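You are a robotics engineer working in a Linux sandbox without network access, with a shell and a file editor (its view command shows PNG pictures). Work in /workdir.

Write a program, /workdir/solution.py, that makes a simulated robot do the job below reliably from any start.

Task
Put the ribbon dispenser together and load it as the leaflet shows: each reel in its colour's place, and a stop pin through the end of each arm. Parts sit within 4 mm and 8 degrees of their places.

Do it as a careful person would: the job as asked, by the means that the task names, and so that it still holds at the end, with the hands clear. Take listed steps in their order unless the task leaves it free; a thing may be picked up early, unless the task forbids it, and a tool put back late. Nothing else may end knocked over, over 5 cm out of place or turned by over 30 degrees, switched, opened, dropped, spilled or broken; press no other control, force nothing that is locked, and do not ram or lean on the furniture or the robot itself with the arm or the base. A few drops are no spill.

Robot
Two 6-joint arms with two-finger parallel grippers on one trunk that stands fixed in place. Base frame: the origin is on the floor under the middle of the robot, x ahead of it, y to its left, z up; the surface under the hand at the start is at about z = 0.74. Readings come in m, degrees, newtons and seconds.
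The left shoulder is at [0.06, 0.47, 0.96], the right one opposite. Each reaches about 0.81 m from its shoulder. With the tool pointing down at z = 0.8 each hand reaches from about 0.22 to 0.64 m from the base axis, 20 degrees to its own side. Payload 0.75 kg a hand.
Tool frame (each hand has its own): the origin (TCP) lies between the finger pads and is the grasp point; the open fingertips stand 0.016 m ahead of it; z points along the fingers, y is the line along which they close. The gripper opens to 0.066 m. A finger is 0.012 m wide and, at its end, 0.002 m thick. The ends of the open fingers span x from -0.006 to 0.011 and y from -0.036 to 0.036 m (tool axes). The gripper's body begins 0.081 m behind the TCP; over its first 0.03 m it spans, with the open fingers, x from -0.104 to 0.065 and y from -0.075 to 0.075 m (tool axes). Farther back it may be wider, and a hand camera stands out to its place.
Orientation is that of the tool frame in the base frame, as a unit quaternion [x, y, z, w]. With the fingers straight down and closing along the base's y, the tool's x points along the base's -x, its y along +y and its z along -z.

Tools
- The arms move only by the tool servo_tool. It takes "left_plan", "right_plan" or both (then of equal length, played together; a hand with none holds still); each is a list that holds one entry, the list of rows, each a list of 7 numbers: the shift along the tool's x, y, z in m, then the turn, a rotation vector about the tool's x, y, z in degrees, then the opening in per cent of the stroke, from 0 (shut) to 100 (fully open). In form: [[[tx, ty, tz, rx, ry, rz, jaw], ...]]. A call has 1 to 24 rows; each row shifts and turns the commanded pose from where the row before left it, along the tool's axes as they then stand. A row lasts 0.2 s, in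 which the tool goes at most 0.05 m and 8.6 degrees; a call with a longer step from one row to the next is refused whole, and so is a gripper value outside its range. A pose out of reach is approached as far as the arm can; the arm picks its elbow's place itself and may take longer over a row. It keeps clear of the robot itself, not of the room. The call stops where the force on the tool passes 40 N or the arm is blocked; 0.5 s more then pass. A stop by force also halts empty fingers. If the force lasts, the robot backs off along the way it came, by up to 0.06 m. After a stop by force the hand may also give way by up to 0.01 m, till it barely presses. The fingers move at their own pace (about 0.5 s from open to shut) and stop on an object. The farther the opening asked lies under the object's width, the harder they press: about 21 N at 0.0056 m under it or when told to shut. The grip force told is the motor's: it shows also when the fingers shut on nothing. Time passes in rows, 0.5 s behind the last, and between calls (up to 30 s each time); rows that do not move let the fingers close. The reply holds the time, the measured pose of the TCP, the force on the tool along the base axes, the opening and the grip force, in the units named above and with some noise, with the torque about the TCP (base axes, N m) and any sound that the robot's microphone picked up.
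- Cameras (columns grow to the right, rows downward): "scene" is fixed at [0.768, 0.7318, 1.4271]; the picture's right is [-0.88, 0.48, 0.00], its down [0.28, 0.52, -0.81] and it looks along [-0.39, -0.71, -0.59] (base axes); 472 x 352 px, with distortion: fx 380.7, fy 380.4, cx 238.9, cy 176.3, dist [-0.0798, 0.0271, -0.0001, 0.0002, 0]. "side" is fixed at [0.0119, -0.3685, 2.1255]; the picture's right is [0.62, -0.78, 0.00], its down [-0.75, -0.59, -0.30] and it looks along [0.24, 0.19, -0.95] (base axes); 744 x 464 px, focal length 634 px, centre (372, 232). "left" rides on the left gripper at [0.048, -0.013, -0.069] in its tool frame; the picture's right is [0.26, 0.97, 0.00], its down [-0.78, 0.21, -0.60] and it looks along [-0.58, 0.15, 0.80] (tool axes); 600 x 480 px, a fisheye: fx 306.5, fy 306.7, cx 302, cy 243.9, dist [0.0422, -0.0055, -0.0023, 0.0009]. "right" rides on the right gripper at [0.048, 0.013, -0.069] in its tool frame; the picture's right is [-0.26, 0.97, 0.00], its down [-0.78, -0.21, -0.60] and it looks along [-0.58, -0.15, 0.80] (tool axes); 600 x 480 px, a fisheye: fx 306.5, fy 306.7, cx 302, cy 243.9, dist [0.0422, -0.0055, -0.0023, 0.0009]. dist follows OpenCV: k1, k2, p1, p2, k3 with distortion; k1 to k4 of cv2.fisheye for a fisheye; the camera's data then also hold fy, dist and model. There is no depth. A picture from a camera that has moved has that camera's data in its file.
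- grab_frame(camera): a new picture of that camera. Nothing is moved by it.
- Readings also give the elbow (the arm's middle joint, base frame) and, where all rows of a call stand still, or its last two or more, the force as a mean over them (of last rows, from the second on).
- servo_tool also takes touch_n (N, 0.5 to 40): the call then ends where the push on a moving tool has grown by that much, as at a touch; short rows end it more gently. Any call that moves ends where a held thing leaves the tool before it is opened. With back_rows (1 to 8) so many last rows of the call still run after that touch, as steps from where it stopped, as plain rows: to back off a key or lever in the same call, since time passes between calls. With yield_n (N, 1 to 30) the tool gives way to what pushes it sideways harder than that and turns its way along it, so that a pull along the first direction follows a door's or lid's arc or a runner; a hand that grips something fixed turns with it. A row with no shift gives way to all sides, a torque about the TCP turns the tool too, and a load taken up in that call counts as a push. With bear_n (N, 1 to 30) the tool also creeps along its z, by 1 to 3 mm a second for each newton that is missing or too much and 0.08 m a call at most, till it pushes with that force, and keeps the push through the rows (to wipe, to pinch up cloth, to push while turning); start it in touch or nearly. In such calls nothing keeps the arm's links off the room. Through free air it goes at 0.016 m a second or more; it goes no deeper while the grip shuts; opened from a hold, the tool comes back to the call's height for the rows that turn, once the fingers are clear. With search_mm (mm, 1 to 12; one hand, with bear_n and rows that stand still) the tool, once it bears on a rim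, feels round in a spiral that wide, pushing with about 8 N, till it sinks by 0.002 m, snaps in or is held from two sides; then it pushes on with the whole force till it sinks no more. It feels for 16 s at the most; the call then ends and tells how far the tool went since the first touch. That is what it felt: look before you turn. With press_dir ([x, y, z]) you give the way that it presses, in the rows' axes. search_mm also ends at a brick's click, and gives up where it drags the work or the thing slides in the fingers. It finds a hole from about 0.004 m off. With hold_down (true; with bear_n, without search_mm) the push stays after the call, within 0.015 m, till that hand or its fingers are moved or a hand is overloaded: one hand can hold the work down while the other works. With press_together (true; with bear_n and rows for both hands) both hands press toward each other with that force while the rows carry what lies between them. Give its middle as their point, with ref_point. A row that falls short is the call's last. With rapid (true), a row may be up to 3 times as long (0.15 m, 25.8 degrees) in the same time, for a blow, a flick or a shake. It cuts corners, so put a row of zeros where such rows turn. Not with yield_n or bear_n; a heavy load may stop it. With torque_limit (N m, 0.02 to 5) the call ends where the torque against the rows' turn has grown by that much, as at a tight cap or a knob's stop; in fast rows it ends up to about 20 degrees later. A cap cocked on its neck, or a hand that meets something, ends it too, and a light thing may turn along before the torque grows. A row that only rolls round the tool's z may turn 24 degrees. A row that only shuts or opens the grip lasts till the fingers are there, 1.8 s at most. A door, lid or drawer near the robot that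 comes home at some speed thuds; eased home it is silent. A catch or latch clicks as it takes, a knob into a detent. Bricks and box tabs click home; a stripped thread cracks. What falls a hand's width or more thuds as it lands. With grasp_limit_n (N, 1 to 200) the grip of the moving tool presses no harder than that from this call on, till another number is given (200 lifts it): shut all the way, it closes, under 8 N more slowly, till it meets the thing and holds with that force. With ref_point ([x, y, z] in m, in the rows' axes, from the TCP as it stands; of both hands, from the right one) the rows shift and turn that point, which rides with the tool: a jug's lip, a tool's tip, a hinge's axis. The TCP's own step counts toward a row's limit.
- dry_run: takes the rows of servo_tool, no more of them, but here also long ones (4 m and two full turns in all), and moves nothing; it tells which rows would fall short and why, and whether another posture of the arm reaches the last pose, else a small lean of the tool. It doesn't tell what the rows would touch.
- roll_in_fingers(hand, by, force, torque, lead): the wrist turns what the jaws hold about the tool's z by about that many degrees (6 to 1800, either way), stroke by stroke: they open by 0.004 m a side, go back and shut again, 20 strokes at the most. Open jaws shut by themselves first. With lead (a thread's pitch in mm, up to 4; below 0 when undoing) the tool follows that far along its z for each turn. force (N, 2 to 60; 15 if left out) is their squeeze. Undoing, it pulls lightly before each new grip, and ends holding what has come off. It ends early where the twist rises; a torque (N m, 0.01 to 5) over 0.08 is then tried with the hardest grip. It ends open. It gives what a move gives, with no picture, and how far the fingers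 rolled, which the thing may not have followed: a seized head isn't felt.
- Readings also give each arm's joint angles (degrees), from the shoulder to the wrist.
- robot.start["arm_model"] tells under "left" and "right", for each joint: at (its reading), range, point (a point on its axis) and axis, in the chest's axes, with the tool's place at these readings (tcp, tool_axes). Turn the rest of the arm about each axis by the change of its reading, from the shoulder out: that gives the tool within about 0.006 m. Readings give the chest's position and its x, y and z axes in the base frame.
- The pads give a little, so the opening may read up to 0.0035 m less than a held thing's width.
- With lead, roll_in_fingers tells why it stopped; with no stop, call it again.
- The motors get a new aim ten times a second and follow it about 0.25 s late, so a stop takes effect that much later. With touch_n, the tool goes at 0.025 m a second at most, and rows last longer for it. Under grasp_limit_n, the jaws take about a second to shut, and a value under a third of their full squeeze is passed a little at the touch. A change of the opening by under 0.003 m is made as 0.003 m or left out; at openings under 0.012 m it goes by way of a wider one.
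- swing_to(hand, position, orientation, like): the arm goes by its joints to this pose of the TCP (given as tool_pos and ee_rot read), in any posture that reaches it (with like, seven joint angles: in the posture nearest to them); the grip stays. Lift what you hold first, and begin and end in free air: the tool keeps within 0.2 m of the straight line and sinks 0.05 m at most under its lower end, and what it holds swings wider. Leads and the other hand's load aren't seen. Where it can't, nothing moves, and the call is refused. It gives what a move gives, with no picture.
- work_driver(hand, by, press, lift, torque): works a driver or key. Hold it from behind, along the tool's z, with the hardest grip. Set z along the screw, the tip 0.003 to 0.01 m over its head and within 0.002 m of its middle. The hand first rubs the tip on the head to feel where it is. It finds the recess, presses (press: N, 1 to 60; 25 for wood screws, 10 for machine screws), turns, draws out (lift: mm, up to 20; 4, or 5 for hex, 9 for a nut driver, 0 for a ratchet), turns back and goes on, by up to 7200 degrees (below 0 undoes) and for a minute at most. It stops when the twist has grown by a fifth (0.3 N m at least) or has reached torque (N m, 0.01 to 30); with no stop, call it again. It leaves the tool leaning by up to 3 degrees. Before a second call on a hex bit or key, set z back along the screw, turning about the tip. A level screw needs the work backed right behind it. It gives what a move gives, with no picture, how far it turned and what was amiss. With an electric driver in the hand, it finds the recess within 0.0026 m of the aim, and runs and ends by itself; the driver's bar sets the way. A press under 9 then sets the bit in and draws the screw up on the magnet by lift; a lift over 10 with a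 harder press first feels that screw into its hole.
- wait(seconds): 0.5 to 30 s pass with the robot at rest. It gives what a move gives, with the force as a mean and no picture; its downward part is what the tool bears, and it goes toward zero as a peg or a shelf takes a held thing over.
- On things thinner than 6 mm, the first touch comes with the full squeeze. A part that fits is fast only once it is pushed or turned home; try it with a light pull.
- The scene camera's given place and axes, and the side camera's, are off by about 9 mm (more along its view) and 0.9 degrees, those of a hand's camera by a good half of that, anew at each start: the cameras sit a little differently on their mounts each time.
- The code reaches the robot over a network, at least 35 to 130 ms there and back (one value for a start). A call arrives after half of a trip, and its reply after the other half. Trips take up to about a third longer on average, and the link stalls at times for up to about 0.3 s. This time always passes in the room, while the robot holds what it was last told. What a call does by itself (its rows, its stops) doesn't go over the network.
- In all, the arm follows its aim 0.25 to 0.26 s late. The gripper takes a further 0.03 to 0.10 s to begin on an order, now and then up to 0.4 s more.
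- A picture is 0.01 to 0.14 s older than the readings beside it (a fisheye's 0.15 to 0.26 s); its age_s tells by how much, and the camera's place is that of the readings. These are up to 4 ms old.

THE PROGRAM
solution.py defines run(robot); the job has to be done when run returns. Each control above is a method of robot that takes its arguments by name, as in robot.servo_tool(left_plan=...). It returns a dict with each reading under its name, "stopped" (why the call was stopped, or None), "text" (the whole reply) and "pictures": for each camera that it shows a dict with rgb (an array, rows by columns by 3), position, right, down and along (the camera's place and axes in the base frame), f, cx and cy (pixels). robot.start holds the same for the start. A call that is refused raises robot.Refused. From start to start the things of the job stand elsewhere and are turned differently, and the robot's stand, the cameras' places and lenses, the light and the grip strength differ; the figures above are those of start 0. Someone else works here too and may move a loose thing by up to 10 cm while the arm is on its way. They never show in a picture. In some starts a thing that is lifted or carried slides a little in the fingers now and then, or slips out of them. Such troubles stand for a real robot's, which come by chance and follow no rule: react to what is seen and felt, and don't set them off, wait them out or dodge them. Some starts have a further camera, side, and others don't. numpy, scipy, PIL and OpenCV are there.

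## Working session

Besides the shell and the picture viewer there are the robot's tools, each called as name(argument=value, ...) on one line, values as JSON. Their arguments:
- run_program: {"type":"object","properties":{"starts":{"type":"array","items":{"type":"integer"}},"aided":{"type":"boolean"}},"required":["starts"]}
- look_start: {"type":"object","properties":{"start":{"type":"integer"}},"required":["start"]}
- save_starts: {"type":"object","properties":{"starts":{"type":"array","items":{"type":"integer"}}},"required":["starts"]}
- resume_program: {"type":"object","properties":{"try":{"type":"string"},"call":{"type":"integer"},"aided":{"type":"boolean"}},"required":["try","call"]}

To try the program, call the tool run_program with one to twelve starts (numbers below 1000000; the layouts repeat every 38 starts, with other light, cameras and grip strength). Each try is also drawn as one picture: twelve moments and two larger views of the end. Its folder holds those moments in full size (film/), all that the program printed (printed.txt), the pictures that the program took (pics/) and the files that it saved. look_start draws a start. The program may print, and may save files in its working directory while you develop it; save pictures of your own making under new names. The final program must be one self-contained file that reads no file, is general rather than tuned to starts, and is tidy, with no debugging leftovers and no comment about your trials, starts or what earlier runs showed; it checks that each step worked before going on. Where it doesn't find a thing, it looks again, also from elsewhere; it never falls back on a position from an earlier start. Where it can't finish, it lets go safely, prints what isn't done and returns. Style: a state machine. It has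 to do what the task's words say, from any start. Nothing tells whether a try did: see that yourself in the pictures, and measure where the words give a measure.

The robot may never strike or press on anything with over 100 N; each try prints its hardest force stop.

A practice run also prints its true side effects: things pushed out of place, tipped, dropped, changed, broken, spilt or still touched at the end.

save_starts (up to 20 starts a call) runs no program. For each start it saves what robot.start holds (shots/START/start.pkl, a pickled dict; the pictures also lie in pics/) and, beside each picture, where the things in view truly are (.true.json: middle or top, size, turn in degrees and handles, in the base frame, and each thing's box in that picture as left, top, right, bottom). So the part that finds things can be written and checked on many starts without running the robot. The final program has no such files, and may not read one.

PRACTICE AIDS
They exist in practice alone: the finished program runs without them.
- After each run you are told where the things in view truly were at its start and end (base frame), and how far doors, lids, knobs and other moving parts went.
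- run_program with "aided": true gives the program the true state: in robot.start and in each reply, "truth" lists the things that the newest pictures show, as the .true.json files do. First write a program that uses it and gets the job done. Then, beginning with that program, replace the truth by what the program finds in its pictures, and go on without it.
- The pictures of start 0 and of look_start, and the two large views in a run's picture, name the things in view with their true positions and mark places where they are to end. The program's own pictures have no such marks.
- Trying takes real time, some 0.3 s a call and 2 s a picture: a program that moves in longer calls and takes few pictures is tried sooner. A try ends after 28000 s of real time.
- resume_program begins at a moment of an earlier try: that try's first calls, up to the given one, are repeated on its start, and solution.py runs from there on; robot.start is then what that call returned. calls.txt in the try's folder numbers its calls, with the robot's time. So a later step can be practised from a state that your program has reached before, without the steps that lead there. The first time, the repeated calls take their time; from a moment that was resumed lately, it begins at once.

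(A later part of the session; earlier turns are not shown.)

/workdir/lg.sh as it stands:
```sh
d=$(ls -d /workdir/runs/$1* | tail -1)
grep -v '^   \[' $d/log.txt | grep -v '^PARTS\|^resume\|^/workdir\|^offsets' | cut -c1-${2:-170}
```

```bash
cd /workdir && ls runs/067_start2017 && ./lg.sh 067_start2017 | head -220
```

```text
calls.txt
ck_1.1_0.2841_0.3581_1.pkl
ck_111.0_0.5061_0.2526_58.pkl
ck_161.8_0.3534_0.3132_93.pkl
ck_187.3_0.3181_0.2538_107.pkl
ck_217.0_0.4069_0.254_128.pkl
ck_218.0_0.4068_0.254_129.pkl
ck_239.8_0.2422_0.3407_141.pkl
ck_267.3_0.2418_0.4011_160.pkl
ck_268.3_0.2418_0.4011_161.pkl
ck_290.4_0.4007_0.2509_173.pkl
ck_320.1_0.4085_0.2507_195.pkl
ck_321.2_0.4084_0.2506_196.pkl
ck_345.6_0.243_0.4002_210.pkl
ck_379.2_0.2424_0.3982_235.pkl
ck_380.2_0.2424_0.3981_236.pkl
ck_398.3_0.2423_0.5246_246.pkl
ck_413.2_0.2423_0.5148_251.pkl
ck_429.1_0.2422_0.5374_261.pkl
ck_450.1_0.2422_0.5186_267.pkl
ck_468.2_0.2422_0.547_279.pkl
ck_490.8_0.2422_0.4793_285.pkl
ck_510.7_0.2422_0.5589_294.pkl
ck_511.8_0.2422_0.5589_295.pkl
ck_556.7_0.2422_0.492_308.pkl
ck_557.8_0.2422_0.4921_309.pkl
ck_568.8_0.2422_0.5131_314.pkl
ck_569.9_0.2422_0.5131_315.pkl
ck_573.8_0.2422_0.5085_319.pkl
ck_575.0_0.2422_0.5084_320.pkl
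ck_578.8_0.2422_0.5111_324.pkl
ck_579.9_0.2422_0.5113_325.pkl
ck_581.0_0.2422_0.5114_326.pkl
ck_584.9_0.2422_0.5078_330.pkl
ck_586.0_0.2422_0.5076_331.pkl
ck_589.7_0.2422_0.5111_335.pkl
ck_590.8_0.2422_0.5112_336.pkl
ck_594.4_0.2422_0.5101_340.pkl
ck_595.5_0.2422_0.5099_341.pkl
ck_596.5_0.2422_0.5098_342.pkl
ck_604.5_0.2422_0.2533_345.pkl
ck_70.1_0.244_0.255_33.pkl
ck_89.5_0.2439_0.3518_44.pkl
ck_90.6_0.2439_0.3519_45.pkl
film
film.png
log.txt
o0007.jpg
o0010.jpg
o0013.jpg
o0016.jpg
o0021.jpg
o0024.jpg
o0027.jpg
o0030.jpg
o0036.jpg
o0043.jpg
o0049.jpg
o0052.jpg
o0057.jpg
o0061.jpg
o0067.jpg
o0074.jpg
o0078.jpg
o0081.jpg
o0084.jpg
o0087.jpg
o0092.jpg
o0099.jpg
o0106.jpg
o0110.jpg
o0114.jpg
o0117.jpg
o0120.jpg
o0123.jpg
o0127.jpg
o0134.jpg
o0140.jpg
o0145.jpg
o0149.jpg
o0152.jpg
o0155.jpg
o0159.jpg
o0166.jpg
o0172.jpg
o0177.jpg
o0181.jpg
o0184.jpg
o0187.jpg
o0190.jpg
o0194.jpg
o0201.jpg
o0209.jpg
o0214.jpg
o0218.jpg
o0221.jpg
o0224.jpg
o0227.jpg
o0230.jpg
o0234.jpg
o0240.jpg
o0250.jpg
o0255.jpg
o0266.jpg
o0271.jpg
o0284.jpg
o0289.jpg
o0300.jpg
o0303.jpg
o0307.jpg
o0313.jpg
o0318.jpg
o0323.jpg
o0329.jpg
o0334.jpg
o0339.jpg
pics
printed.txt
solution.py
STATE survey 0 at call 1, t=1.1, cpu=1
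  view 7 l left tool:1.00/24/1 red:0.97/29/2 blue:1.00/22/0 cream:0.93/32/1 pink:1.00/31/0
  view 10 l left tool:1.00/24/0 pink:0.99/29/7 red:0.98/29/4 blue:0.96/10/0 cream:0.91/32/2 yellow:0.99/29/0
  view 13 l left tool:1.00/24/0 pink:0.92/18/1
  view 16 l left tool:0.99/24/1 blue:0.97/31/3 pink:0.90/31/1 red:1.00/30/1 cream:0.94/32/1 yellow:1.00/32/1 brown:0.99/31/2 purple:1.00/32/0 teal:1.00/24/1
  view 21 r right tool:0.97/24/2 purple:0.99/31/5 teal:0.99/29/2 orange:0.97/30/0 green:0.96/28/0
  view 24 r right tool:1.00/24/0 green:0.99/26/1 teal:0.99/30/1 brown:1.00/29/1 orange:0.99/32/1
  view 27 r right tool:0.95/24/0 brown:1.00/26/3
  view 30 r right tool:0.99/24/1 purple:1.00/32/1 brown:0.96/28/1 teal:1.00/31/1 orange:1.00/32/0 green:1.00/32/0 blue:1.00/31/0 pink:1.00/32/1
upright? (0, 0, -1) [504.76 337.83 764.    -0.    -0.   -90.63] 66.9
STATE place_foot 0 at call 33, t=70.1, cpu=18
  view 36 r foot:1.00/23/4 upright:0.77/13/1
STATE place_foot 0 at call 44, t=89.5, cpu=19
STATE take_upright 0 at call 45, t=90.6, cpu=19
hold 0.0 [   0.      7.86   71.04 -119.27  119.27   15.7 ]
  view 43 r foot:1.00/25/8 blue:0.99/28/6 pink:1.00/32/1 red:0.92/17/0 upright:0.96/27/2
  view 49 l upright:0.95/30/1 yellow:0.73/7/0
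  view 52 l upright:0.92/19/2
    trim [ 3.07  0.59  1.41 -0.35  0.53  0.17] -> [-0.83 -0.67 -1.59 -0.2  -0.09 -0.44]
in hand [ 0.71  1.43  1.31  0.32 -0.9   0.26] 0.0176
STATE seat_upright 0 at call 58, t=111.0, cpu=21
  view 57 l upright:0.87/13/1
  view 61 l upright:0.85/13/0 foot:0.73/12/1 brown:0.99/29/1 pink:0.98/30/1
  view 67 r foot:1.00/24/2 upright:0.80/50/7 upright:0.80/51/2 purple:0.85/7/2 brown:0.77/16/1 blue:0.99/10/2
    trim [ 2.63  0.17 -0.04  0.11 -0.28 -0.18] -> [ 1.39 -0.88  1.37 -0.2  -0.01 -0.18]
    trim [ 1.39 -0.88  1.37 -0.2  -0.01 -0.18] -> [-0.45  1.37  0.94  0.08  0.23  0.15]
== [-0.4  7.5 -3.8] [10.9 -9.   0.1] [357.15   0.81 -94.02]
  view 74 r foot:1.00/20/0 upright:0.85/53/3 purple:0.84/6/0 brown:0.74/17/0 blue:0.99/11/1
== [-0.3  0.9 -6.3] [11.4  0.7  0.4] [357.08   2.61 -94.18]
  view 78 r foot:0.91/13/1 upright:0.88/52/7 purple:0.83/6/0 brown:0.84/17/0 blue:0.88/10/0
== [-0.7  0.  -4.4] [0.1 0.4 0. ] [356.71   2.67 -94.25]
  view 81 r foot:0.81/14/0 foot:0.81/14/0 upright:0.87/52/8 purple:0.77/4/1 brown:0.83/17/0 blue:0.91/13/0
== [ -0.6   2.  -12.4] [ 0.2  0.  -0.1] [355.23   2.83 -94.31]
  view 84 r foot:0.83/14/1 upright:0.91/47/4 purple:0.75/4/0 brown:0.87/17/0 blue:0.94/14/0
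== [ -0.5   0.2 -20. ] [0.2 0.1 0.2] [356.84   2.72 -94.27]
  view 87 r foot:1.00/11/1 upright:0.85/47/1 purple:0.75/4/1 brown:0.76/17/1 blue:0.89/18/0 pink:0.35/5/0
STATE take_reel 0 at call 93, t=161.8, cpu=24
  view 92 r foot:0.96/11/0 upright:0.84/50/2 purple:0.75/4/0 brown:0.76/17/0 blue:0.93/18/0 pink:0.35/5/0
  view 99 l cream:1.00/24/10 red:0.83/14/0 yellow:0.85/32/2
    trim [ 1.21 -0.61  0.57  0.35  0.49  0.01] -> [-0.06 -0.54 -0.64 -0.39  0.15  0.11]
in hand cream 0 [-0.42 -0.17  0.99 -1.38 -0.23  0.  ] 0.0526
STATE thread_reel 0 at call 107, t=187.3, cpu=25
  view 106 l cream:1.00/24/1 red:0.85/7/1 yellow:0.79/27/1
  view 110 l cream:0.99/24/0 foot:1.00/3/0 upright:0.90/31/6 foot:1.00/3/0
    lined [-0.1  -2.38  1.03] [ 0.42 -1.02  0.88]
  view 114 l cream:0.96/24/0 foot:0.73/10/1 foot:0.82/11/2 upright:0.90/27/8
    lined [-0.28  1.38 -0.38] [ 0.24 -0.75  0.69]
  view 117 l cream:1.00/24/0 foot:0.61/9/1 foot:0.98/12/2 upright:0.73/27/18
tried [-0.77  0.3  -9.    0.22  0.02 -0.64]
  view 120 l cream:1.00/24/0 foot:1.00/9/0 upright:0.75/21/10
  view 123 l cream:0.85/20/0 foot:1.00/2/0 upright:0.93/17/1 foot:1.00/2/0
STATE push_reel 0 at call 128, t=217.0, cpu=27
home? 21.5 22.3
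STATE take_reel 1 at call 129, t=218.0, cpu=27
  view 127 l foot:1.00/3/0 upright:0.92/28/1 cream:0.88/20/3 foot:1.00/3/0
  view 134 r teal:1.00/24/8 purple:0.90/10/1 brown:0.76/16/2 orange:0.82/31/1
in hand teal 0 [ 1.29  0.14  0.27  1.19 -0.02  0.  ] 0.0522
STATE thread_reel 1 at call 141, t=239.8, cpu=29
  view 140 r teal:1.00/24/1 purple:0.76/16/1 brown:0.73/8/1 orange:0.81/31/2 green:1.00/5/0
  view 145 r teal:0.93/24/1 foot:1.00/3/1 upright:0.89/31/3 foot:1.00/3/1 blue:0.91/11/1
    lined [-0.22  1.42 -0.27] [-0.5  -0.34 -0.11]
  view 149 r teal:0.94/24/0 foot:1.00/10/4 upright:0.84/27/6
tried [ 0.49  0.87 -6.75  0.49  0.05 -0.35]
  view 152 r teal:1.00/24/0 foot:1.00/9/1 upright:0.80/24/4
  view 155 r teal:0.90/20/0 foot:1.00/2/0 upright:0.90/20/1 foot:1.00/2/1
STATE push_reel 1 at call 160, t=267.3, cpu=31
home? 21.5 22.9
STATE take_reel 2 at call 161, t=268.3, cpu=31
  view 159 r foot:1.00/4/0 upright:0.96/29/1 teal:0.95/21/4 foot:0.95/4/1
  view 166 l pink:1.00/24/6 foot:1.00/4/1 blue:0.79/25/1 red:0.79/31/1 yellow:0.79/22/0
in hand pink 0 [ 0.23 -0.15  0.54 -0.7  -0.36  0.  ] 0.0522
STATE thread_reel 2 at call 173, t=290.4, cpu=32
  view 172 l pink:1.00/24/0 foot:1.00/4/1 blue:0.81/25/0 red:0.76/31/1 yellow:0.83/24/0
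  view 177 l pink:0.99/24/0 foot:1.00/3/0 upright:0.90/26/4 foot:1.00/3/0 cream:0.89/19/0
    lined [-0.66 -2.95  1.58] [-0.45 -1.48  1.24]
  view 181 l pink:1.00/24/0 foot:0.86/10/4 upright:0.79/26/17
    lined [0.55 0.95 0.2 ] [-0.15 -1.1   1.4 ]
  view 184 l pink:0.97/24/0 foot:0.98/9/3 upright:0.82/26/8
tried [ 0.5   0.11 -7.44  0.08 -0.22  0.28]
  view 187 l pink:0.99/24/0 foot:0.98/9/1 upright:0.91/22/23
  view 190 l pink:0.97/21/0 foot:1.00/4/0 upright:0.94/20/4 foot:0.91/5/2
STATE push_reel 2 at call 195, t=320.1, cpu=34
home? 46.5 46.9
STATE take_reel 3 at call 196, t=321.2, cpu=34
  view 194 l foot:0.80/10/2 foot:0.78/10/1 upright:0.72/28/14 pink:0.91/21/2
  view 201 r brown:1.00/24/3 foot:1.00/4/3 purple:0.81/32/1 second pin:0.88/18/1 fourth pin:0.91/18/1 third pin:0.92/5/1 orange:0.96/31/1
    trim [-0.84  0.52 -2.74 -0.3  -0.52  0.1 ] -> [ 0.45 -0.64  0.02  0.04  0.35  0.04]
    trim [ 0.93 -1.36  1.94  0.08 -0.04 -0.11] -> [ 1.17 -0.31 -0.47  0.08 -0.12 -0.24]
in hand brown 0 [ 0.76  0.15  1.51  0.83  0.25 -0.  ] 0.0526
STATE thread_reel 3 at call 210, t=345.6, cpu=35
  view 209 r brown:1.00/24/1 foot:1.00/5/2 purple:0.80/32/1 second pin:0.91/18/2 fourth pin:0.94/10/0 orange:0.89/30/1
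  view 214 r brown:0.93/24/0 foot:1.00/3/0 upright:0.86/31/2 foot:1.00/3/0 teal:0.89/20/1 blue:0.90/10/0
    lined [-0.54  0.91  0.64] [-0.78  0.44  0.46]
  view 218 r brown:0.93/24/0 foot:1.00/10/1 upright:0.84/27/8
    lined [ 0.07 -0.44 -0.96] [-0.62  0.3  -0.09]
  view 221 r brown:0.94/24/0 foot:0.98/9/1 upright:0.85/27/3
    lined [-0.32  0.16  0.53] [-0.68  0.51 -0.02]
  view 224 r brown:0.96/24/0 foot:0.94/10/1 upright:0.86/28/4
tried [ 0.47  0.7  -8.69  0.19  0.14  0.08]
  view 227 r brown:1.00/24/0 foot:0.98/9/0 upright:0.90/22/5
  view 230 r brown:0.90/21/0 foot:0.83/6/1 foot:0.94/6/0 upright:0.91/20/0 foot:0.94/6/3
STATE push_reel 3 at call 235, t=379.2, cpu=38
home? 46.5 48.0
STATE take_pin 4 at call 236, t=380.2, cpu=38
  view 234 r foot:0.98/8/0 upright:0.77/30/2 brown:0.94/21/2
  view 240 r first pin:0.78/19/3 first pin:0.78/19/1 third pin:0.82/12/9
TROUBLE take_pin 4 the first pin has slipped out of the fingers
STATE search 4 at call 246, t=398.3, cpu=38
astray first pin 1 []
STATE take_pin 4 at call 251, t=413.2, cpu=43
  view 250 r first pin:0.31/8/0 first pin:0.31/8/6 first pin:0.50/8/11 first pin:0.56/8/12 third pin:0.30/16/3 fourth pin:0.30/13/13 second pin:0.29/16/6 green:0.12/17/13
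  view 255 r first pin:0.64/19/1 first pin:0.64/19/2 first pin:0.64/19/2
    trim [ 1.1  -1.37  0.23  0.17  0.06 -0.13] -> [ 0.03 -0.27  0.3  -0.18 -0.23  0.14]
TROUBLE take_pin 4 the first pin has slipped out of the fingers
STATE search 4 at call 261, t=429.1, cpu=44
astray first pin 6 []
STATE take_pin 4 at call 267, t=450.1, cpu=53
  view 266 r first pin:0.19/8/3 first pin:0.44/8/6 first pin:0.44/8/18 first pin:0.62/8/12 green:0.39/24/3 third pin:0.08/15/0 fourth pin:0.03/15/0 purple:0.31/4/3 green:
  view 271 r first pin:0.61/19/2 first pin:0.61/19/1 first pin:0.61/19/1 first pin:0.61/19/1
    trim [ 0.84 -1.27  0.49  0.22  0.14  0.25] -> [-1.31 -0.5  -0.89  0.07 -0.7   0.21]
    trim [-1.31 -0.5  -0.89  0.07 -0.7   0.21] -> [ 1.08 -0.23  0.13 -0.23  0.27  0.04]
    trim [ 1.08 -0.23  0.13 -0.23  0.27  0.04] -> [ 0.4  -0.78  0.19 -0.13  0.18 -0.08]
TROUBLE take_pin 4 the first pin has slipped out of the fingers
STATE search 4 at call 279, t=468.2, cpu=54
astray first pin 9 []
STATE take_pin 4 at call 285, t=490.8, cpu=66
  view 284 r first pin:0.44/8/10 first pin:0.44/8/5 first pin:0.43/9/20 first pin:0.45/10/4 green:0.29/28/2 third pin:0.00/13/0 fourth pin:0.00/16/0 second pin:0.15/16/1 
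  view 289 r first pin:0.64/19/8 first pin:0.64/19/3 first pin:0.60/19/1
TROUBLE take_pin 4 the first pin has slipped out of the fingers
STATE put_down 4 at call 294, t=510.7, cpu=69
STATE search 4 at call 295, t=511.8, cpu=69
astray first pin 6 []
  view 300 r first pin:0.44/8/6 first pin:0.38/8/29 first pin:0.40/13/14 first pin:0.45/13/3 green:0.18/28/1 third pin:0.10/15/1 orange:0.33/28/2 fourth pin:0.14/15/2 sec
astray first pin 9 []
  view 303 r first pin:0.36/7/4 first pin:0.51/8/28 first pin:0.40/10/11 first pin:0.44/11/2 green:1.00/29/1 third pin:0.00/7/0 orange:0.93/28/0 purple:1.00/26/1
STATE take_pin 4 at call 308, t=556.7, cpu=89
TROUBLE take_pin 4 the first pin is out of reach
STATE search 4 at call 309, t=557.8, cpu=89
  view 307 r first pin:0.38/8/2 first pin:0.42/7/24 first pin:0.42/7/5 first pin:0.90/15/13 green:1.00/27/4 orange:1.00/22/0 third pin:0.00/16/0 fourth pin:0.06/16/0 seco
STATE take_pin 4 at call 314, t=568.8, cpu=90
TROUBLE take_pin 4 the first pin is out of reach
STATE search 4 at call 315, t=569.9, cpu=91
  view 313 r first pin:0.33/12/6 first pin:0.67/11/11 first pin:0.67/11/1 first pin:0.67/11/0 green:1.00/28/6 third pin:0.00/6/0 fourth pin:0.10/4/0 orange:0.90/27/0 firs
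STATE take_pin 4 at call 319, t=573.8, cpu=91
TROUBLE take_pin 4 the first pin is out of reach
STATE search 4 at call 320, t=575.0, cpu=91
  view 318 r first pin:0.74/12/2 first pin:0.74/12/0 green:0.99/29/1 third pin:0.00/6/0 fourth pin:0.00/5/0 orange:0.88/27/1 first pin:0.73/11/0 second pin:0.16/13/0 purp
STATE take_pin 4 at call 324, t=578.8, cpu=92
TROUBLE take_pin 4 the first pin is out of reach
STATE put_down 4 at call 325, t=579.9, cpu=92
STATE search 4 at call 326, t=581.0, cpu=92
  view 323 r first pin:0.73/11/2 first pin:0.73/11/0 green:1.00/29/1 third pin:0.08/6/0 orange:0.88/27/0 first pin:0.73/11/0 second pin:0.20/10/0 purple:0.99/28/0
STATE take_pin 4 at call 330, t=584.9, cpu=93
TROUBLE take_pin 4 the first pin is out of reach
STATE search 4 at call 331, t=586.0, cpu=93
  view 329 r first pin:0.74/12/2 first pin:0.79/12/0 green:1.00/30/0 third pin:0.00/6/0 fourth pin:0.00/6/0 orange:0.91/27/0 first pin:0.74/12/0 second pin:0.16/13/0 purp
STATE take_pin 4 at call 335, t=589.7, cpu=93
TROUBLE take_pin 4 the first pin is out of reach
STATE search 4 at call 336, t=590.8, cpu=93
  view 334 r first pin:0.73/11/0 first pin:0.73/11/0 green:1.00/29/0 third pin:0.00/6/0 fourth pin:0.00/3/0 orange:0.88/27/0 first pin:0.73/11/0 second pin:0.19/10/0 purp
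STATE take_pin 4 at call 340, t=594.4, cpu=94
STATE give_up 4 at call 341, t=595.5, cpu=94
STATE finish 4 at call 342, t=596.5, cpu=94
  view 339 r first pin:0.73/11/0 first pin:0.73/11/0 green:1.00/29/1 third pin:0.08/6/0 fourth pin:0.00/6/0 orange:0.92/29/0 first pin:0.73/11/0 second pin:0.18/11/0 purp
STATE None 4 at call 345, t=604.5, cpu=94
```

```bash
cd /workdir && wc -l src/*.py && cat src/g_job.py
```

```text
   212 src/a_geometry.py
   190 src/b_shapes.py
   213 src/c_vision.py
   197 src/d_world.py
   408 src/e_finding.py
   349 src/f_motion.py
   861 src/g_job.py
    83 src/z_dev.py
  2513 total


# ---------------------------------------------------------------- the job

# The leaflet's steps after the upright: the part, its rod, the side as seen from the front, and how many
# reels lie between it and the plate.
STEPS = [('cream', 'upper', -1, 0), ('teal', 'upper', 1, 0),
         ('pink', 'upper', -1, 1), ('brown', 'upper', 1, 1),
         ('first pin', 'upper', -1, 2), ('second pin', 'upper', 1, 2),
         ('yellow', 'lower', -1, 0), ('green', 'lower', 1, 0),
         ('orange', 'lower', -1, 1), ('blue', 'lower', 1, 1),
         ('red', 'lower', -1, 2), ('purple', 'lower', 1, 2),
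         ('third pin', 'lower', -1, 3), ('fourth pin', 'lower', 1, 3)]
HAND_FOR = {-1: 'left', 1: 'right'}
DOWN = frame(0 * Z, -Z, Y)
# Where the left hand looks from (x, y, z, tilt, yaw); the right hand's poses mirror these.
LOOKOUTS = [(0.30, 0.30, 1.03, -10, 0), (0.45, 0.32, 1.02, -15, 15), (0.50, 0.22, 1.02, -5, -50),
            (0.38, 0.08, 1.02, -10, -10)]
PARK = (0.25, 0.42, 1.05, 0, -20)


def lookout(hand, x, y, z, tilt, yaw):
    return standing(x, SIDE[hand] * y, z, SIDE[hand] * rad(yaw)) @ turn(-Y * rad(tilt)) @ DOWN


def leaning(position, lean, toward, roll=0.0):
    """A tool pose that points down, leaning toward a heading; without roll, its camera is underneath."""
    return standing(*position, toward) @ turn(-Y * lean) @ DOWN @ turn(Z * roll)


def reel_hold(tilt=rad(30)):
    """The tool's pose on a reel: across it, tilted; at 30 degrees its camera looks down the bore."""
    return leaning([0, 0, 0.001], tilt, 0, np.pi) @ shift([-0.004, 0, -0.010])


def pin_hold(lean, height, offset=0.005):
    """The tool's pose on a pin: its fingertips end at a height on the head, and its camera sees the shaft.

    The pin's axis passes the fingertips at an offset along the tool's x."""
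    return leaning([0, 0, height], lean, 0) @ shift([-offset, 0, -0.016])


def upright_hold(lean, roll):
    """The tool's pose on the upright: astride its plate, leaning from the front."""
    return leaning(UPRIGHT_GRIP, lean, np.pi / 2, roll) @ shift(-0.004 * X)


REEL_HOLD = reel_hold()
UPRIGHT_GRIP = np.array([0, 0.004, 0.070])
SLOT_CORNER, TENON_CORNER = np.array([-PLATE_HALF, -0.03, 0]), np.array([-PLATE_HALF, -0.03, -TENON_DEPTH])
TENON_TILT = 9, 11
# The holds on a part that lies on its side, the best first. Those from right above only serve to lay it elsewhere.
SIDE_HOLDS = {REEL: [reel_hold(tilt) for tilt in rad([42, 50, 58, 75, 90])],
              PIN: [pin_hold(lean, 0.010) @ shift(0.003 * (lean > 1) * Z) for lean in rad([45, 49, 72, 90])]}


def slant(part):
    """The angle between the fingers and the axis of the part that they hold."""
    return angle_between(part.pose[:3, 2], -Z)


def release_opening(part):
    return min(STROKE, part.shape.girth + 0.03)


def tenon_pose(mm, sideways=0, forward=0):
    """The upright's pose on the foot, with its tenon's corner some mm from the slot's and tilted by some degrees."""
    corner = SLOT_CORNER + np.array(mm) * MM
    return shift(corner) @ turn(rad([forward, -sideways, 0])) @ shift(-TENON_CORNER)


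def backed(T, distance):
    return T @ shift(-distance * Z)


def raised(T, distance):
    return shift(distance * Z) @ T


def slide(start, end):
    """The poses of a flat thing that is first shifted and then turned."""
    middle = standing(*end[:3, 3], yaw_of(start))
    return line(start, middle, 0.012) + line(middle, end, 0.012, rad(5))


def probe(attempt, pitch):
    """Where to try next after some misses: twice in the middle, then along a spiral round it."""
    return pitch * np.sqrt(max(attempt - 1, 0)) * heading(2.4 * attempt)


def choose(options, merit, complaint):
    """The option of the highest merit; options that can't be done have a merit of minus infinity."""
    merits = [merit(*option) for option in options]
    if max(merits, default=-np.inf) == -np.inf:
        raise Trouble(complaint)
    return options[int(np.argmax(merits))]


class Job:
    """The state machine. Each state is a method that gives the name of the next, or raises Trouble."""

    def __init__(self, robot):
        self.world = World()
        self.rig, self.scene = Rig(robot, self.world), Scene(self.world)
        self.arms, self.state, self.site, self.step = self.rig.arms, 'survey', None, 0
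        self.placed, self.visits, self.failures = set(), Counter(), Counter()
        self.dip = 3.3

    def advance(self):
        """Runs the present state. A state that is entered too often for one step ends the job."""
        state, ending = self.state, self.state in ('give_up', 'finish')
        self.visits[self.step, state] += 1
        if self.visits[self.step, state] > (3 if ending else 40 if state in ('decide', 'recover') else 10):
            self.state = {'give_up': 'finish', 'finish': None}.get(state, 'give_up')
            return
        try:
            self.state = getattr(self, state)()
        except Trouble as trouble:
            log('TROUBLE', state, self.step, trouble)
            print(f'In the state {state}: {trouble}.')
            self.failures[self.step, state] += 1
            for part in self.rig.slipped():
                self.lose(part)
            self.state = state if ending else 'put_down' if self.failures[self.step, state] % 4 == 0 else 'recover'

    # ------------------------------------------------------------ what comes next

    def undone(self):
        """The parts that are not in their places yet."""
        return [name for name in ['upright'] + [step[0] for step in STEPS] if name not in self.placed]

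    def missing(self):
        """The parts that are still needed and whose place is not known."""
        names = ['left board', 'right board'] * (self.site is None) + ['foot', 'upright'] + self.undone()
        return [name for name in names if not self.scene.known(name)]

    def holder(self, part):
        return next((hand for hand in SIDE if part.parent is self.world.tool[hand]), None)

    def decide(self):
        if self.site is None and all(self.scene.known(hand + ' board') for hand in SIDE):
            self.lay_out()
        if self.missing():
            return 'search'
        upright = self.part('upright')
        if upright.parent is not self.part('foot'):
            return 'seat_upright' if self.holder(upright) else 'place_foot'
        self.placed.add('upright')
        if not self.undone():
            return 'inspect'
        self.step = [step[0] for step in STEPS].index(self.undone()[0])
        name, _, side, _ = STEPS[self.step]
        part = self.part(name)
        if part.parent is None:
            return 'take_pin' if part.shape is PIN else 'take_reel'
        if part.parent is upright:
            return 'press_pin' if part.shape is PIN else 'push_reel'
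        if slant(part) > rad(65):
            return 'put_down'
        return 'fit_pin' if part.shape is PIN else 'thread_reel' if self.holder(part) == HAND_FOR[side] else 'hand_over'

    def lose(self, part):
        """Takes in that a part has left the fingers: it is sought in its place if it was nearly there, else below."""
        parent = self.scene.named['foot' if part.shape is UPRIGHT else 'upright']
        point = self.world.pose(part, parent)[:3, 3]
        out = min(abs(point[0]), self.rod_end())
        place = {UPRIGHT: np.eye(4), PIN: self.socket(), REEL: self.on_rod(out)}[part.shape]
        if norm(point - place[:3, 3]) < (0.004 if part.shape is REEL else 0.025):
            self.world.put(part, parent, place, spread([0.4, 0.4, 3 if part.shape.round else 0.4], [1, 1, 0.1]))
        else:
            self.world.put(part, None, standing(*self.world.pose(part)[:2, 3], TABLE), spread(1, 1))
        part.lost = True

    def recover(self):
        for arm in self.arms.values():
            arm.leave()
        return 'decide'

    def put_down(self):
        for hand, arm in self.arms.items():
            arm.leave()
            if self.world.load(hand) is not None:
                self.set_down(hand)
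        return 'decide'

    def set_down(self, hand):
        """Puts what a hand holds on a free spot of its board, turned so that it can be taken in a good hold.

        A reel that is held from the side is laid on its side, and so is a pin, as flat as the hand has room for."""
        arm, part, board = self.arms[hand], self.world.load(hand), self.where(hand + ' board')
        room = Room(self.world, hand, release_opening(part))
        if part.shape is UPRIGHT:
            tilts, again = [0], self.seating_hold()
        elif part.shape is REEL and slant(part) < rad(53):
            tilts, again = [0], REEL_HOLD
        else:
            tilts, again = [90] if part.shape is REEL else [90, 75, 65, 55], SIDE_HOLDS[part.shape][0]
        rests = [part.shape.resting(turn(Y * rad(tilt))) for tilt in tilts]

        def merit(spot, k):
            down, later = spot @ rests[k] @ inverse(part.pose), spot @ rests[0] @ again
            ease = self.ease(hand, raised(down, 0.05), down, raised(later, 0.05), later)
            if ease == -np.inf or room.gap(arm.reach(down)) < -0.001:
                return -np.inf
            gap = min(0.014, *(room.gap(arm.reach(raised(T, 0.015))) for T in (down, later)))
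            return ease + 100 * gap - abs(arm.reach(down)[5]) / 50 - 0.2 * k

        places = itertools.product(np.linspace(-0.1, 0.1, 6), (-0.07, -0.035, 0.035, 0.07), rad(np.arange(0, 360, 20)))
        options = [(board @ standing(x, y, 0, spin), k) for x, y, spin in places for k in range(len(rests))]
        spot, k = choose(options, merit, 'there is no free spot')

        def over(height):
            return raised(spot @ rests[k] @ inverse(part.pose), height)

        log('set down', part.name, tilts[k], tp(spot))
        arm.travel(over(0.04))
        self.glance(hand, part.name)
        arm.mark_exit(Z)
        arm.glide(over(0.008))
        arm.settle(over(0.008), mm=3, degrees=1.5)
        arm.glide(over(0), step=0.002, free=False)
        self.let_go(hand, spot @ rests[0])

    def let_go(self, hand, place):
        """Opens a hand whose load rests at a place, and lifts it clear."""
        arm, part = self.arms[hand], self.world.load(hand)
        self.world.put(part, None, place, spread(0.5, [0.3, 0.3, 0.1]) + sliding(place, part.shape, 4, 3))
        arm.grip(release_opening(part))
        arm.mark_exit(Z, 0.05)
        arm.leave()

    def give_up(self):
        self.put_down()
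        return 'finish'

    def finish(self):
        for hand in SIDE:
            self.park(hand)

    # ------------------------------------------------------------ looking

    def part(self, name):
        if not self.scene.known(name):
            raise Trouble(f'the {name} has not been found')
        return self.scene.named[name]

    def where(self, name):
        return self.world.pose(self.part(name))

    def glance(self, hand, *names):
        """Takes a picture and follows what it shows. Gives those of the named parts that it does not show."""
        view = self.rig.view(hand)
        self.scene.outcome = {}
        parts = [self.part(name) for name in names]
        unseen = [part for part in parts if not self.scene.refit(view, part)]
        self.scene.follow(view)
        return unseen

    def look(self, hand, *names):
        """Checks that the named parts are where they should be. One that isn't, and isn't held, has to be sought."""
        for part in self.glance(hand, *names):
            sought = part.parent if part.shape is UPRIGHT and part.parent in self.world.parts else part
            sought.lost = self.holder(part) is None
            raise Trouble(f'the {part.name} does not show where it should be')

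    def stir(self, pressed=False):
        """Takes in that the foot may have been shoved, and that the upright may rock in it, more so while pressed."""
        foot, upright = self.part('foot'), self.part('upright')
        self.world.loosen(foot, sliding(foot.pose, FOOT, 2, 1))
        if upright.parent is foot:
            self.world.put(upright, foot, np.eye(4), spread(0.15, [0.2, 1.2 if pressed else 0.4, 0.15]))

    def park(self, hand):
        arm, T = self.arms[hand], lookout(hand, *PARK)
        if norm((arm.pose - T)[:3, 3]) > 0.03:
            arm.travel(T)

    def vantage(self, hand, points, side, distance):
        """A tool pose in which a hand's camera sees some points well, from about the given side, or None."""
        mount, room, target = self.world.camera[hand].pose, Room(self.world, hand, STROKE), np.mean(points, axis=0)
        sight = inverse(frame(mount[:3, 3], [-0.2, 0.1 * SIDE[hand], 1], Y))
        options = []
        for swing, rise, roll, further in itertools.product(rad(np.arange(-60, 61, 15)), rad([-15, 0, 12, 25, 40]),
                                                            rad([0, 45, -45, 180]), (0, 0.04, 0.09)):
            camera = leaning(target, angle_between(side, Z) - rise, bearing(-side) + swing, roll)
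            options.append((-abs(swing) / 2 - abs(rise) - (rise < 0) - abs(roll) / 20 - 6 * further,
                            backed(camera, distance + further) @ sight))
        for _, T in sorted(options, key=lambda option: -option[0] - self.ease(hand, option[1])):
            joints = self.world.joints_for(hand, T, rad(5))
            if joints is not None and room.gap(joints) > 0.025:
                screens = self.world.screens(hand, camera=T @ mount)
                if not screens.hide(apply(inverse(T @ mount), points)).any():
                    return T

    def watch(self, hand, points, side, distance=0.15):
        T = self.vantage(hand, points, side, distance)
        if T is None:
            raise Trouble(f'the {hand} camera has no place to look from')
        self.arms[hand].opening = STROKE
        self.arms[hand].travel(T)

    def ease(self, hand, *poses):
        """How far the arm stays from its limits in some poses, up to a comfortable margin."""
        joints = [self.world.joints_for(hand, T, rad(5)) for T in poses]
        if any(q is None for q in joints) or np.abs(np.diff(joints, axis=0)).max(initial=0) > rad(200):
            return -np.inf
        return min(rad(25), *map(leeway, joints))

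    def survey(self):
        self.park('right')
        views = []
        for hand in SIDE:
            for place, opening in zip(LOOKOUTS, (STROKE, STROKE, STROKE, 0.03)):
                self.arms[hand].opening = opening
                self.arms[hand].travel(lookout(hand, *place))
                views.append(self.rig.view(hand))
                self.world.observe_fingers(views[-1])
                self.scene.scan(views[-1])
            self.park(hand)
        self.scene.review(views)
        self.rig.take(self.rig.reply)
        return 'decide'

    def search(self):
        """Looks for a missing part from above: where it was last seen or its like are, then farther and farther off."""
< truncated lines 335-538 >
        bear(at([0, 7, -4], 0, TENON_TILT[1]), [-1, 0, -1])
        height = -4.5
        for _ in range(3):
            bear(at([0, 0, min(height, -4.5)], 0, TENON_TILT[1]), [0, -1, 0])
            _, gap, height, _ = measure()
            if gap < 1.3 - 0.2 * height:
                break
        for _ in range(3):
            bear(at([0, -2, -self.dip], 0, -0.5), [0, -1, 0])
            _, _, height, tilt = measure()
            if tilt < 2:
                break
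        if tilt > 3.5 or height > -1:
            self.dip = np.clip(self.dip + (1.5 if height > -1 else -1.5), 2, 7)
            raise Trouble('the tenon does not come straight in its slot')
        for depth, force in ((9, 2), (20, 5), (20, 10), (20, 20)):
            bear(at([0, 0, -depth]), [0, 0, -force])
            _, _, height, tilt = measure()
            if height < -19.2 or tilt > 3.5 or height > -2.5:
                break
        if height > -18.5:
            raise Trouble('the tenon does not go home')
        bear(at([0, 0, -20]), [0, 0, -5])
        self.world.put(upright, foot, np.eye(4), spread(0.15, 0.2))
        arm.grip(0.04)
        arm.mark_exit(-arm.pose[:3, 2], 0.06)
        arm.leave()
        self.stir()
        self.look('right', 'upright')
        return 'decide'

    # ------------------------------------------------------------ picking up

    def take(self, name, hands, holds, opening):
        """Picks a reel or a pin up, with the first of the hands and in the first of the holds that will do."""
        part, up, faces = self.part(name), self.where(name)[:3, 2], [np.eye(4)]
        up = up * np.sign(up[2])
        if up[2] < 0.45:
            up, holds = Z, SIDE_HOLDS[part.shape]
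        if part.shape is REEL:
            faces.append(turn(np.pi * X))
        rooms = {hand: Room(self.world, hand, opening, ignore=[part], alone=True) for hand in hands}

        def merit(hand, k, turned):
            poses = [shift(height * up) @ self.where(name) @ turned @ holds[k] for height in (0.05, 0.012, 0)]
            ease = self.ease(hand, *poses) if poses[0][2, 2] < -0.2 else -np.inf
            if ease == -np.inf:
                return ease
            path = [self.arms[hand].reach(T) for T in poses]
            gaps = [rooms[hand].gap(joints) for joints in path]
            cost = 2 * hands.index(hand) + 0.5 * k + 0.05 * abs(path[-1][5]) + (up is Z) * abs(poses[0][2, 1])
            ease += np.interp(min(gaps[:2]), [0, 0.009, 0.015], [-5, 0, 0.25]) - cost
            return ease if min(gaps) > (0.002 if part.shape is REEL else 0) else -np.inf

        def grasp(height):
            return shift(height * up) @ self.where(name) @ turned @ holds[k]

        turns = [face @ turn(Z * spin) for face in faces for spin in rad(np.arange(0, 360, 10))]
        options = list(itertools.product(hands, range(len(holds)), turns))
        try:
            hand, k, turned = choose(options, merit, f'the {name} is out of reach')
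        except Trouble:
            part.lost = True
            raise
        arm = self.arms[hand]
        self.park(OTHER[hand])
        arm.opening = opening
        arm.travel(grasp(0.05))
        arm.mark_exit(up, -0.01)
        self.look(hand, name)
        arm.glide(grasp(0.022))
        arm.settle(grasp(0.022), mm=2.5, degrees=3)
        arm.glide(grasp(0), step=0.005)
        arm.settle(grasp(0), mm=[1.2, 2, 1.2] if part.shape is REEL else 1.0, degrees=3, tries=5)
        self.close_on(hand, part, holds[k])
        arm.leave()
        self.look(hand, name)
        log('in hand', name, k, tp(holds[k] @ part.pose), arm.width)

    def close_on(self, hand, part, hold):
        arm = self.arms[hand]
        opening = arm.opening
        arm.grip(0)
        if not -0.005 < arm.width - part.shape.girth < 0.002:
            arm.grip(opening)
            part.lost = part.parent is None
            raise Trouble(f'the fingers missed the {part.name}')
        self.world.put(part, arm.tool, inverse(hold), spread(2, [2, 2, 0.1 if part.shape.round else 1]))

    # ------------------------------------------------------------ the reels

    def on_rod(self, out):
        """A frame on the present step's rod, in the upright's frame: some way out, z outward, y level."""
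        _, rod, side, _ = STEPS[self.step]
        return frame([side * out, *RODS[rod][:2]], side * X, side * Y)

    def rod_end(self):
        return RODS[STEPS[self.step][1]][3]

    def reel_home(self):
        """How far out on its rod the middle of the present step's reel belongs."""
        return PLATE_HALF + (STEPS[self.step][3] + 0.5) * REEL_WIDTH

    def take_reel(self):
        name, _, side, _ = STEPS[self.step]
        first = -side if self.failures[self.step, 'take_reel'] % 3 == 2 else side
        self.take(name, [HAND_FOR[first], HAND_FOR[-first]], [REEL_HOLD, reel_hold(rad(42))], STROKE)
        return 'decide'

    def hand_over(self):
        """Passes a reel to the hand on its rod's side, which takes it from behind, a quarter turn further round."""
        name, _, side, _ = STEPS[self.step]
        reel, hand = self.part(name), HAND_FOR[side]
        taker, giver = self.arms[hand], self.arms[OTHER[hand]]
        options = []
        for x, spin, quarter in itertools.product((0.04, 0.08, 0.12), rad(np.arange(-90, 91, 15)), (1, -1)):
            place = frame([self.site[0, 3] + x, 0, 0.97], -SIDE[hand] * Y, SIDE[hand] * X) @ turn(Z * spin)
            options.append((place, turn(np.pi * Y) @ turn(Z * quarter * np.pi / 2) @ REEL_HOLD))

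        def merit(place, hold):
            given, taken = place @ inverse(reel.pose), place @ hold
            return (min(self.ease(giver.hand, given), self.ease(hand, place @ shift(-0.05 * Z) @ hold, taken))
                    - 0.2 * (given[2, 2] + taken[2, 2]))

        place, hold = choose(options, merit, 'the hands can not meet')
        self.park(hand)
        giver.travel(place @ inverse(reel.pose))
        taker.opening = STROKE
        taker.travel(self.where(name) @ shift(-0.05 * Z) @ hold)
        taker.mark_exit(-place[:3, 2])
        self.look(hand, name)
        taker.glide(self.where(name) @ shift(-0.022 * Z) @ hold)
        taker.settle(self.where(name) @ shift(-0.022 * Z) @ hold, mm=2, degrees=3)
        taker.glide(self.where(name) @ hold, step=0.005)
        taker.settle(self.where(name) @ hold, mm=1.5, degrees=3, tries=3)
        self.close_on(hand, reel, REEL_HOLD)
        taker.way_out = None
        giver.mark_exit(place[:3, 2], 0.05)
        giver.grip(STROKE)
        self.park(giver.hand)
        self.look(hand, name)
        log('in hand', tp(REEL_HOLD @ reel.pose))
        return 'thread_reel'

    def thread_reel(self):
        """Lines the reel up with its rod and slides it on as far as the hand can."""
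        name, _, side, _ = STEPS[self.step]
        reel, upright, hand = self.part(name), self.part('upright'), HAND_FOR[side]
        arm, start = self.arms[hand], self.rod_end() + REEL_WIDTH / 2

        def at(out, aside=0 * Z):
            return self.where('upright') @ self.on_rod(out) @ shift(aside) @ inverse(reel.pose)

        def out():
            self.look(hand, name, 'upright')
            return side * self.world.pose(reel, upright)[0, 3]

        self.park(OTHER[hand])
        arm.travel(raised(at(start + 0.025), 0.07))
        out()
        arm.glide(at(start + 0.018))
        outward = side * self.where('upright')[:3, 0]
        arm.mark_exit(outward)
        for short in arm.line_up(lambda n: at(start + 0.003, probe(n, 0.0004)), -outward, reel.pose[:3, 3], 0.6, out):
            arm.run(0, short + 0.011)
            self.stir(pressed=True)
            reached = out()
            log('tried', tp(inverse(self.on_rod(start)) @ self.world.pose(reel, upright)))
            if reached < start - 0.004:
                break
            self.stir()
        else:
            raise Trouble(f'the {name} does not go onto its rod')
        arm.glide(at(max(self.reel_home() - 0.001, self.rod_end() - 0.06)), step=0.005, free=False)
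        self.stir(pressed=True)
        self.world.put(reel, upright, self.on_rod(out()), spread([0.4, 0.4, 1.5], [1, 1, 0.1]))
        arm.grip(STROKE)
        arm.mark_exit(unit(2 * outward + Z), 0.045)
        arm.leave()
        self.stir()
        self.look(hand, 'upright', name)
        return 'push_reel'

    def push_reel(self):
        """Pushes a reel that is not home along its rod, with the fingertips on either side of the rod."""
        name, _, side, _ = STEPS[self.step]
        reel, upright, hand = self.part(name), self.part('upright'), HAND_FOR[side]
        arm, home, out = self.arms[hand], self.reel_home(), side * reel.pose[0, 3]

        def at(out):
            return (self.where('upright') @ self.on_rod(out + REEL_WIDTH / 2) @ leaning(0 * Z, rad(50), 0, np.pi)
                    @ shift([0.001, 0, -0.016]))

        log('home?', round(home * 1000, 1), round(out * 1000, 1))
        if out < home + 0.002:
            self.placed.add(name)
            return 'decide'
        self.park(OTHER[hand])
        arm.opening = STROKE
        arm.travel(at(out + 0.025))
        arm.mark_exit(side * self.where('upright')[:3, 0], home - out + 0.005)
        arm.grip(0.026)
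        arm.glide(at(home - 0.002), step=0.004, free=False)
        self.stir()
        self.world.put(reel, upright, self.on_rod(home), spread([0.4, 0.4, 2.5], [1, 1, 0.1]))
        arm.leave()
        self.look(hand, 'upright', name)
        return 'push_reel'

    # ------------------------------------------------------------ the pins

    def socket(self):
        """The mouth of the present step's hole in the upright's frame; z points up and x to the robot's left."""
        _, rod, side, _ = STEPS[self.step]
        y, z, hole, _ = RODS[rod]
        return standing(side * hole, y, z + ROD_RADIUS, np.pi)

    def pin_tip(self):
        """Where the tip of the present step's pin is, from the mouth of its hole."""
        pin = self.world.pose(self.part(STEPS[self.step][0]), self.part('upright'))
        return apply(inverse(self.socket()) @ pin, -PIN_SHAFT * Z)

    def pin_home(self):
        return self.pin_tip()[2] < 0.003 - PIN_SHAFT

    def watch_socket(self, hand, distance):
        points = apply(self.where('upright') @ self.socket(), [[0.008 * SIDE[hand], 0, z] for z in (0.002, 0.03)])
        self.watch(hand, points, unit([-0.3, SIDE[hand], 0.6]), distance)

    def hold_for_pin(self):
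        """Only the right hand reaches the pins. At a right end its fingertips have to pass down the last reel's face;
        for a left end it leans over the reels and holds the pin high up."""
        home, side = self.where('upright') @ self.socket(), STEPS[self.step][2]

        def merit(lean, hold):
            return self.ease('right', raised(home @ hold, 0.04), home @ hold) - 0.6 * lean

        if side > 0:
            options = [(lean, pin_hold(lean, 0.007, 0.003)) for lean in rad([25, 30])]
        else:
            options = [(lean, pin_hold(lean, 0.010)) for lean in rad([28, 32, 36, 40, 44])]
        return choose(options, merit, 'the hole is out of reach')[1]

    def take_pin(self):
        self.take(STEPS[self.step][0], ['right'], [self.hold_for_pin()], 0.03)
        return 'decide'

    def fit_pin(self):
        """Lowers the pin onto its hole, changing the aim after each miss, and lets it go when it is in.

        The aim lies a little toward the rod's end: that way the upright rocks, and so gives way to the pin.
        A tip that has only caught in the mouth of the hole gets a second push."""
        name, _, side, _ = STEPS[self.step]
        arm, pin, upright, socket = self.arms['right'], self.part(name), self.part('upright'), self.socket()

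        def at(aside, height):
            return self.where('upright') @ socket @ shift(aside + (height + PIN_SHAFT) * Z) @ inverse(pin.pose)

        def tip():
            if side < 0:
                self.glance('right', name)
            self.look(HAND_FOR[side], 'upright', name)
            return self.pin_tip()

        def push(start, end):
            arm.run(start, end)
            self.stir(pressed=True)
            return tip()

        self.park('left')
        arm.travel(at(0 * Z, 0.025))
        if side < 0:
            self.watch_socket('left', 0.12)
        tip()
        arm.mark_exit(Z)
        outward, point = -0.0004 * side * X, apply(pin.pose, -PIN_SHAFT * Z)
        for short in arm.line_up(lambda n: at(outward + probe(n, 0.00025), 0.0025), -Z, point, 0.35, tip):
            reached = push(0, short + 0.006)
            if -0.0017 <= reached[2] < -0.0004:
                log('caught', (reached * 1000).round(2))
                reached = push(short + 0.006, short + 0.009)
            log('tried', (reached * 1000).round(2))
            if reached[2] < -0.0017 and norm(reached[:2]) < 0.002:
                break
            self.stir()
        else:
            raise Trouble(f'the {name} does not go into its hole')
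        deepest = -0.012 if side > 0 else -0.0065
        for _ in range(4):
            arm.glide(at(0 * Z, max(reached[2] - 0.005, deepest)), step=0.002, free=False)
            self.stir(pressed=True)
            reached = tip()
            log('sunk', (reached * 1000).round(2), tp(inverse(socket) @ self.world.pose(pin, upright))[3:5], tp(upright.pose)[4])
            if reached[2] < 0.65 * deepest:
                break
        if reached[2] > -0.003 or norm(reached[:2]) > 0.002:
            raise Trouble(f'the {name} has stuck')
        self.world.put(pin, upright, socket, spread([0.3, 0.3, 3], [1, 1, 0.1]))
        arm.grip(0.024)
        arm.mark_exit(unit(0.75 * Z - arm.pose[:3, 2]), 0.033)
        arm.leave()
        self.stir()
        tip()
        return 'press_pin'

    def press_pin(self):
        """Presses with the shut fingers on the head of a pin that has not dropped home."""
        name, _, side, _ = STEPS[self.step]
        if self.pin_home():
            self.placed.add(name)
            return 'decide'
        arm, pin, hold = self.arms['right'], self.part(name), self.hold_for_pin()
        tips = np.array([0.007, 0, 0.016])
        home = self.where('upright') @ self.socket() @ shift(PIN_HEAD * Z - apply(hold, tips)) @ hold
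        self.park('left')
        arm.opening = 0.0
        arm.travel(raised(home, 0.025))
        arm.mark_exit(Z)
        arm.bear(home, -3 * Z, tips)
        self.stir()
        self.world.put(pin, self.part('upright'), self.socket(), spread([0.3, 0.3, 3], [1, 1, 0.1]))
        self.park(OTHER[HAND_FOR[side]])
        self.watch_socket(HAND_FOR[side], 0.16)
        self.look(HAND_FOR[side], 'upright', name)
        return 'press_pin'


def run(robot):
    job = Job(robot)
    while job.state is not None:
        job.advance()
    print('Not in place: ' + ', '.join(job.undone()) + '.' if job.undone() else 'The dispenser is built and loaded.')
```

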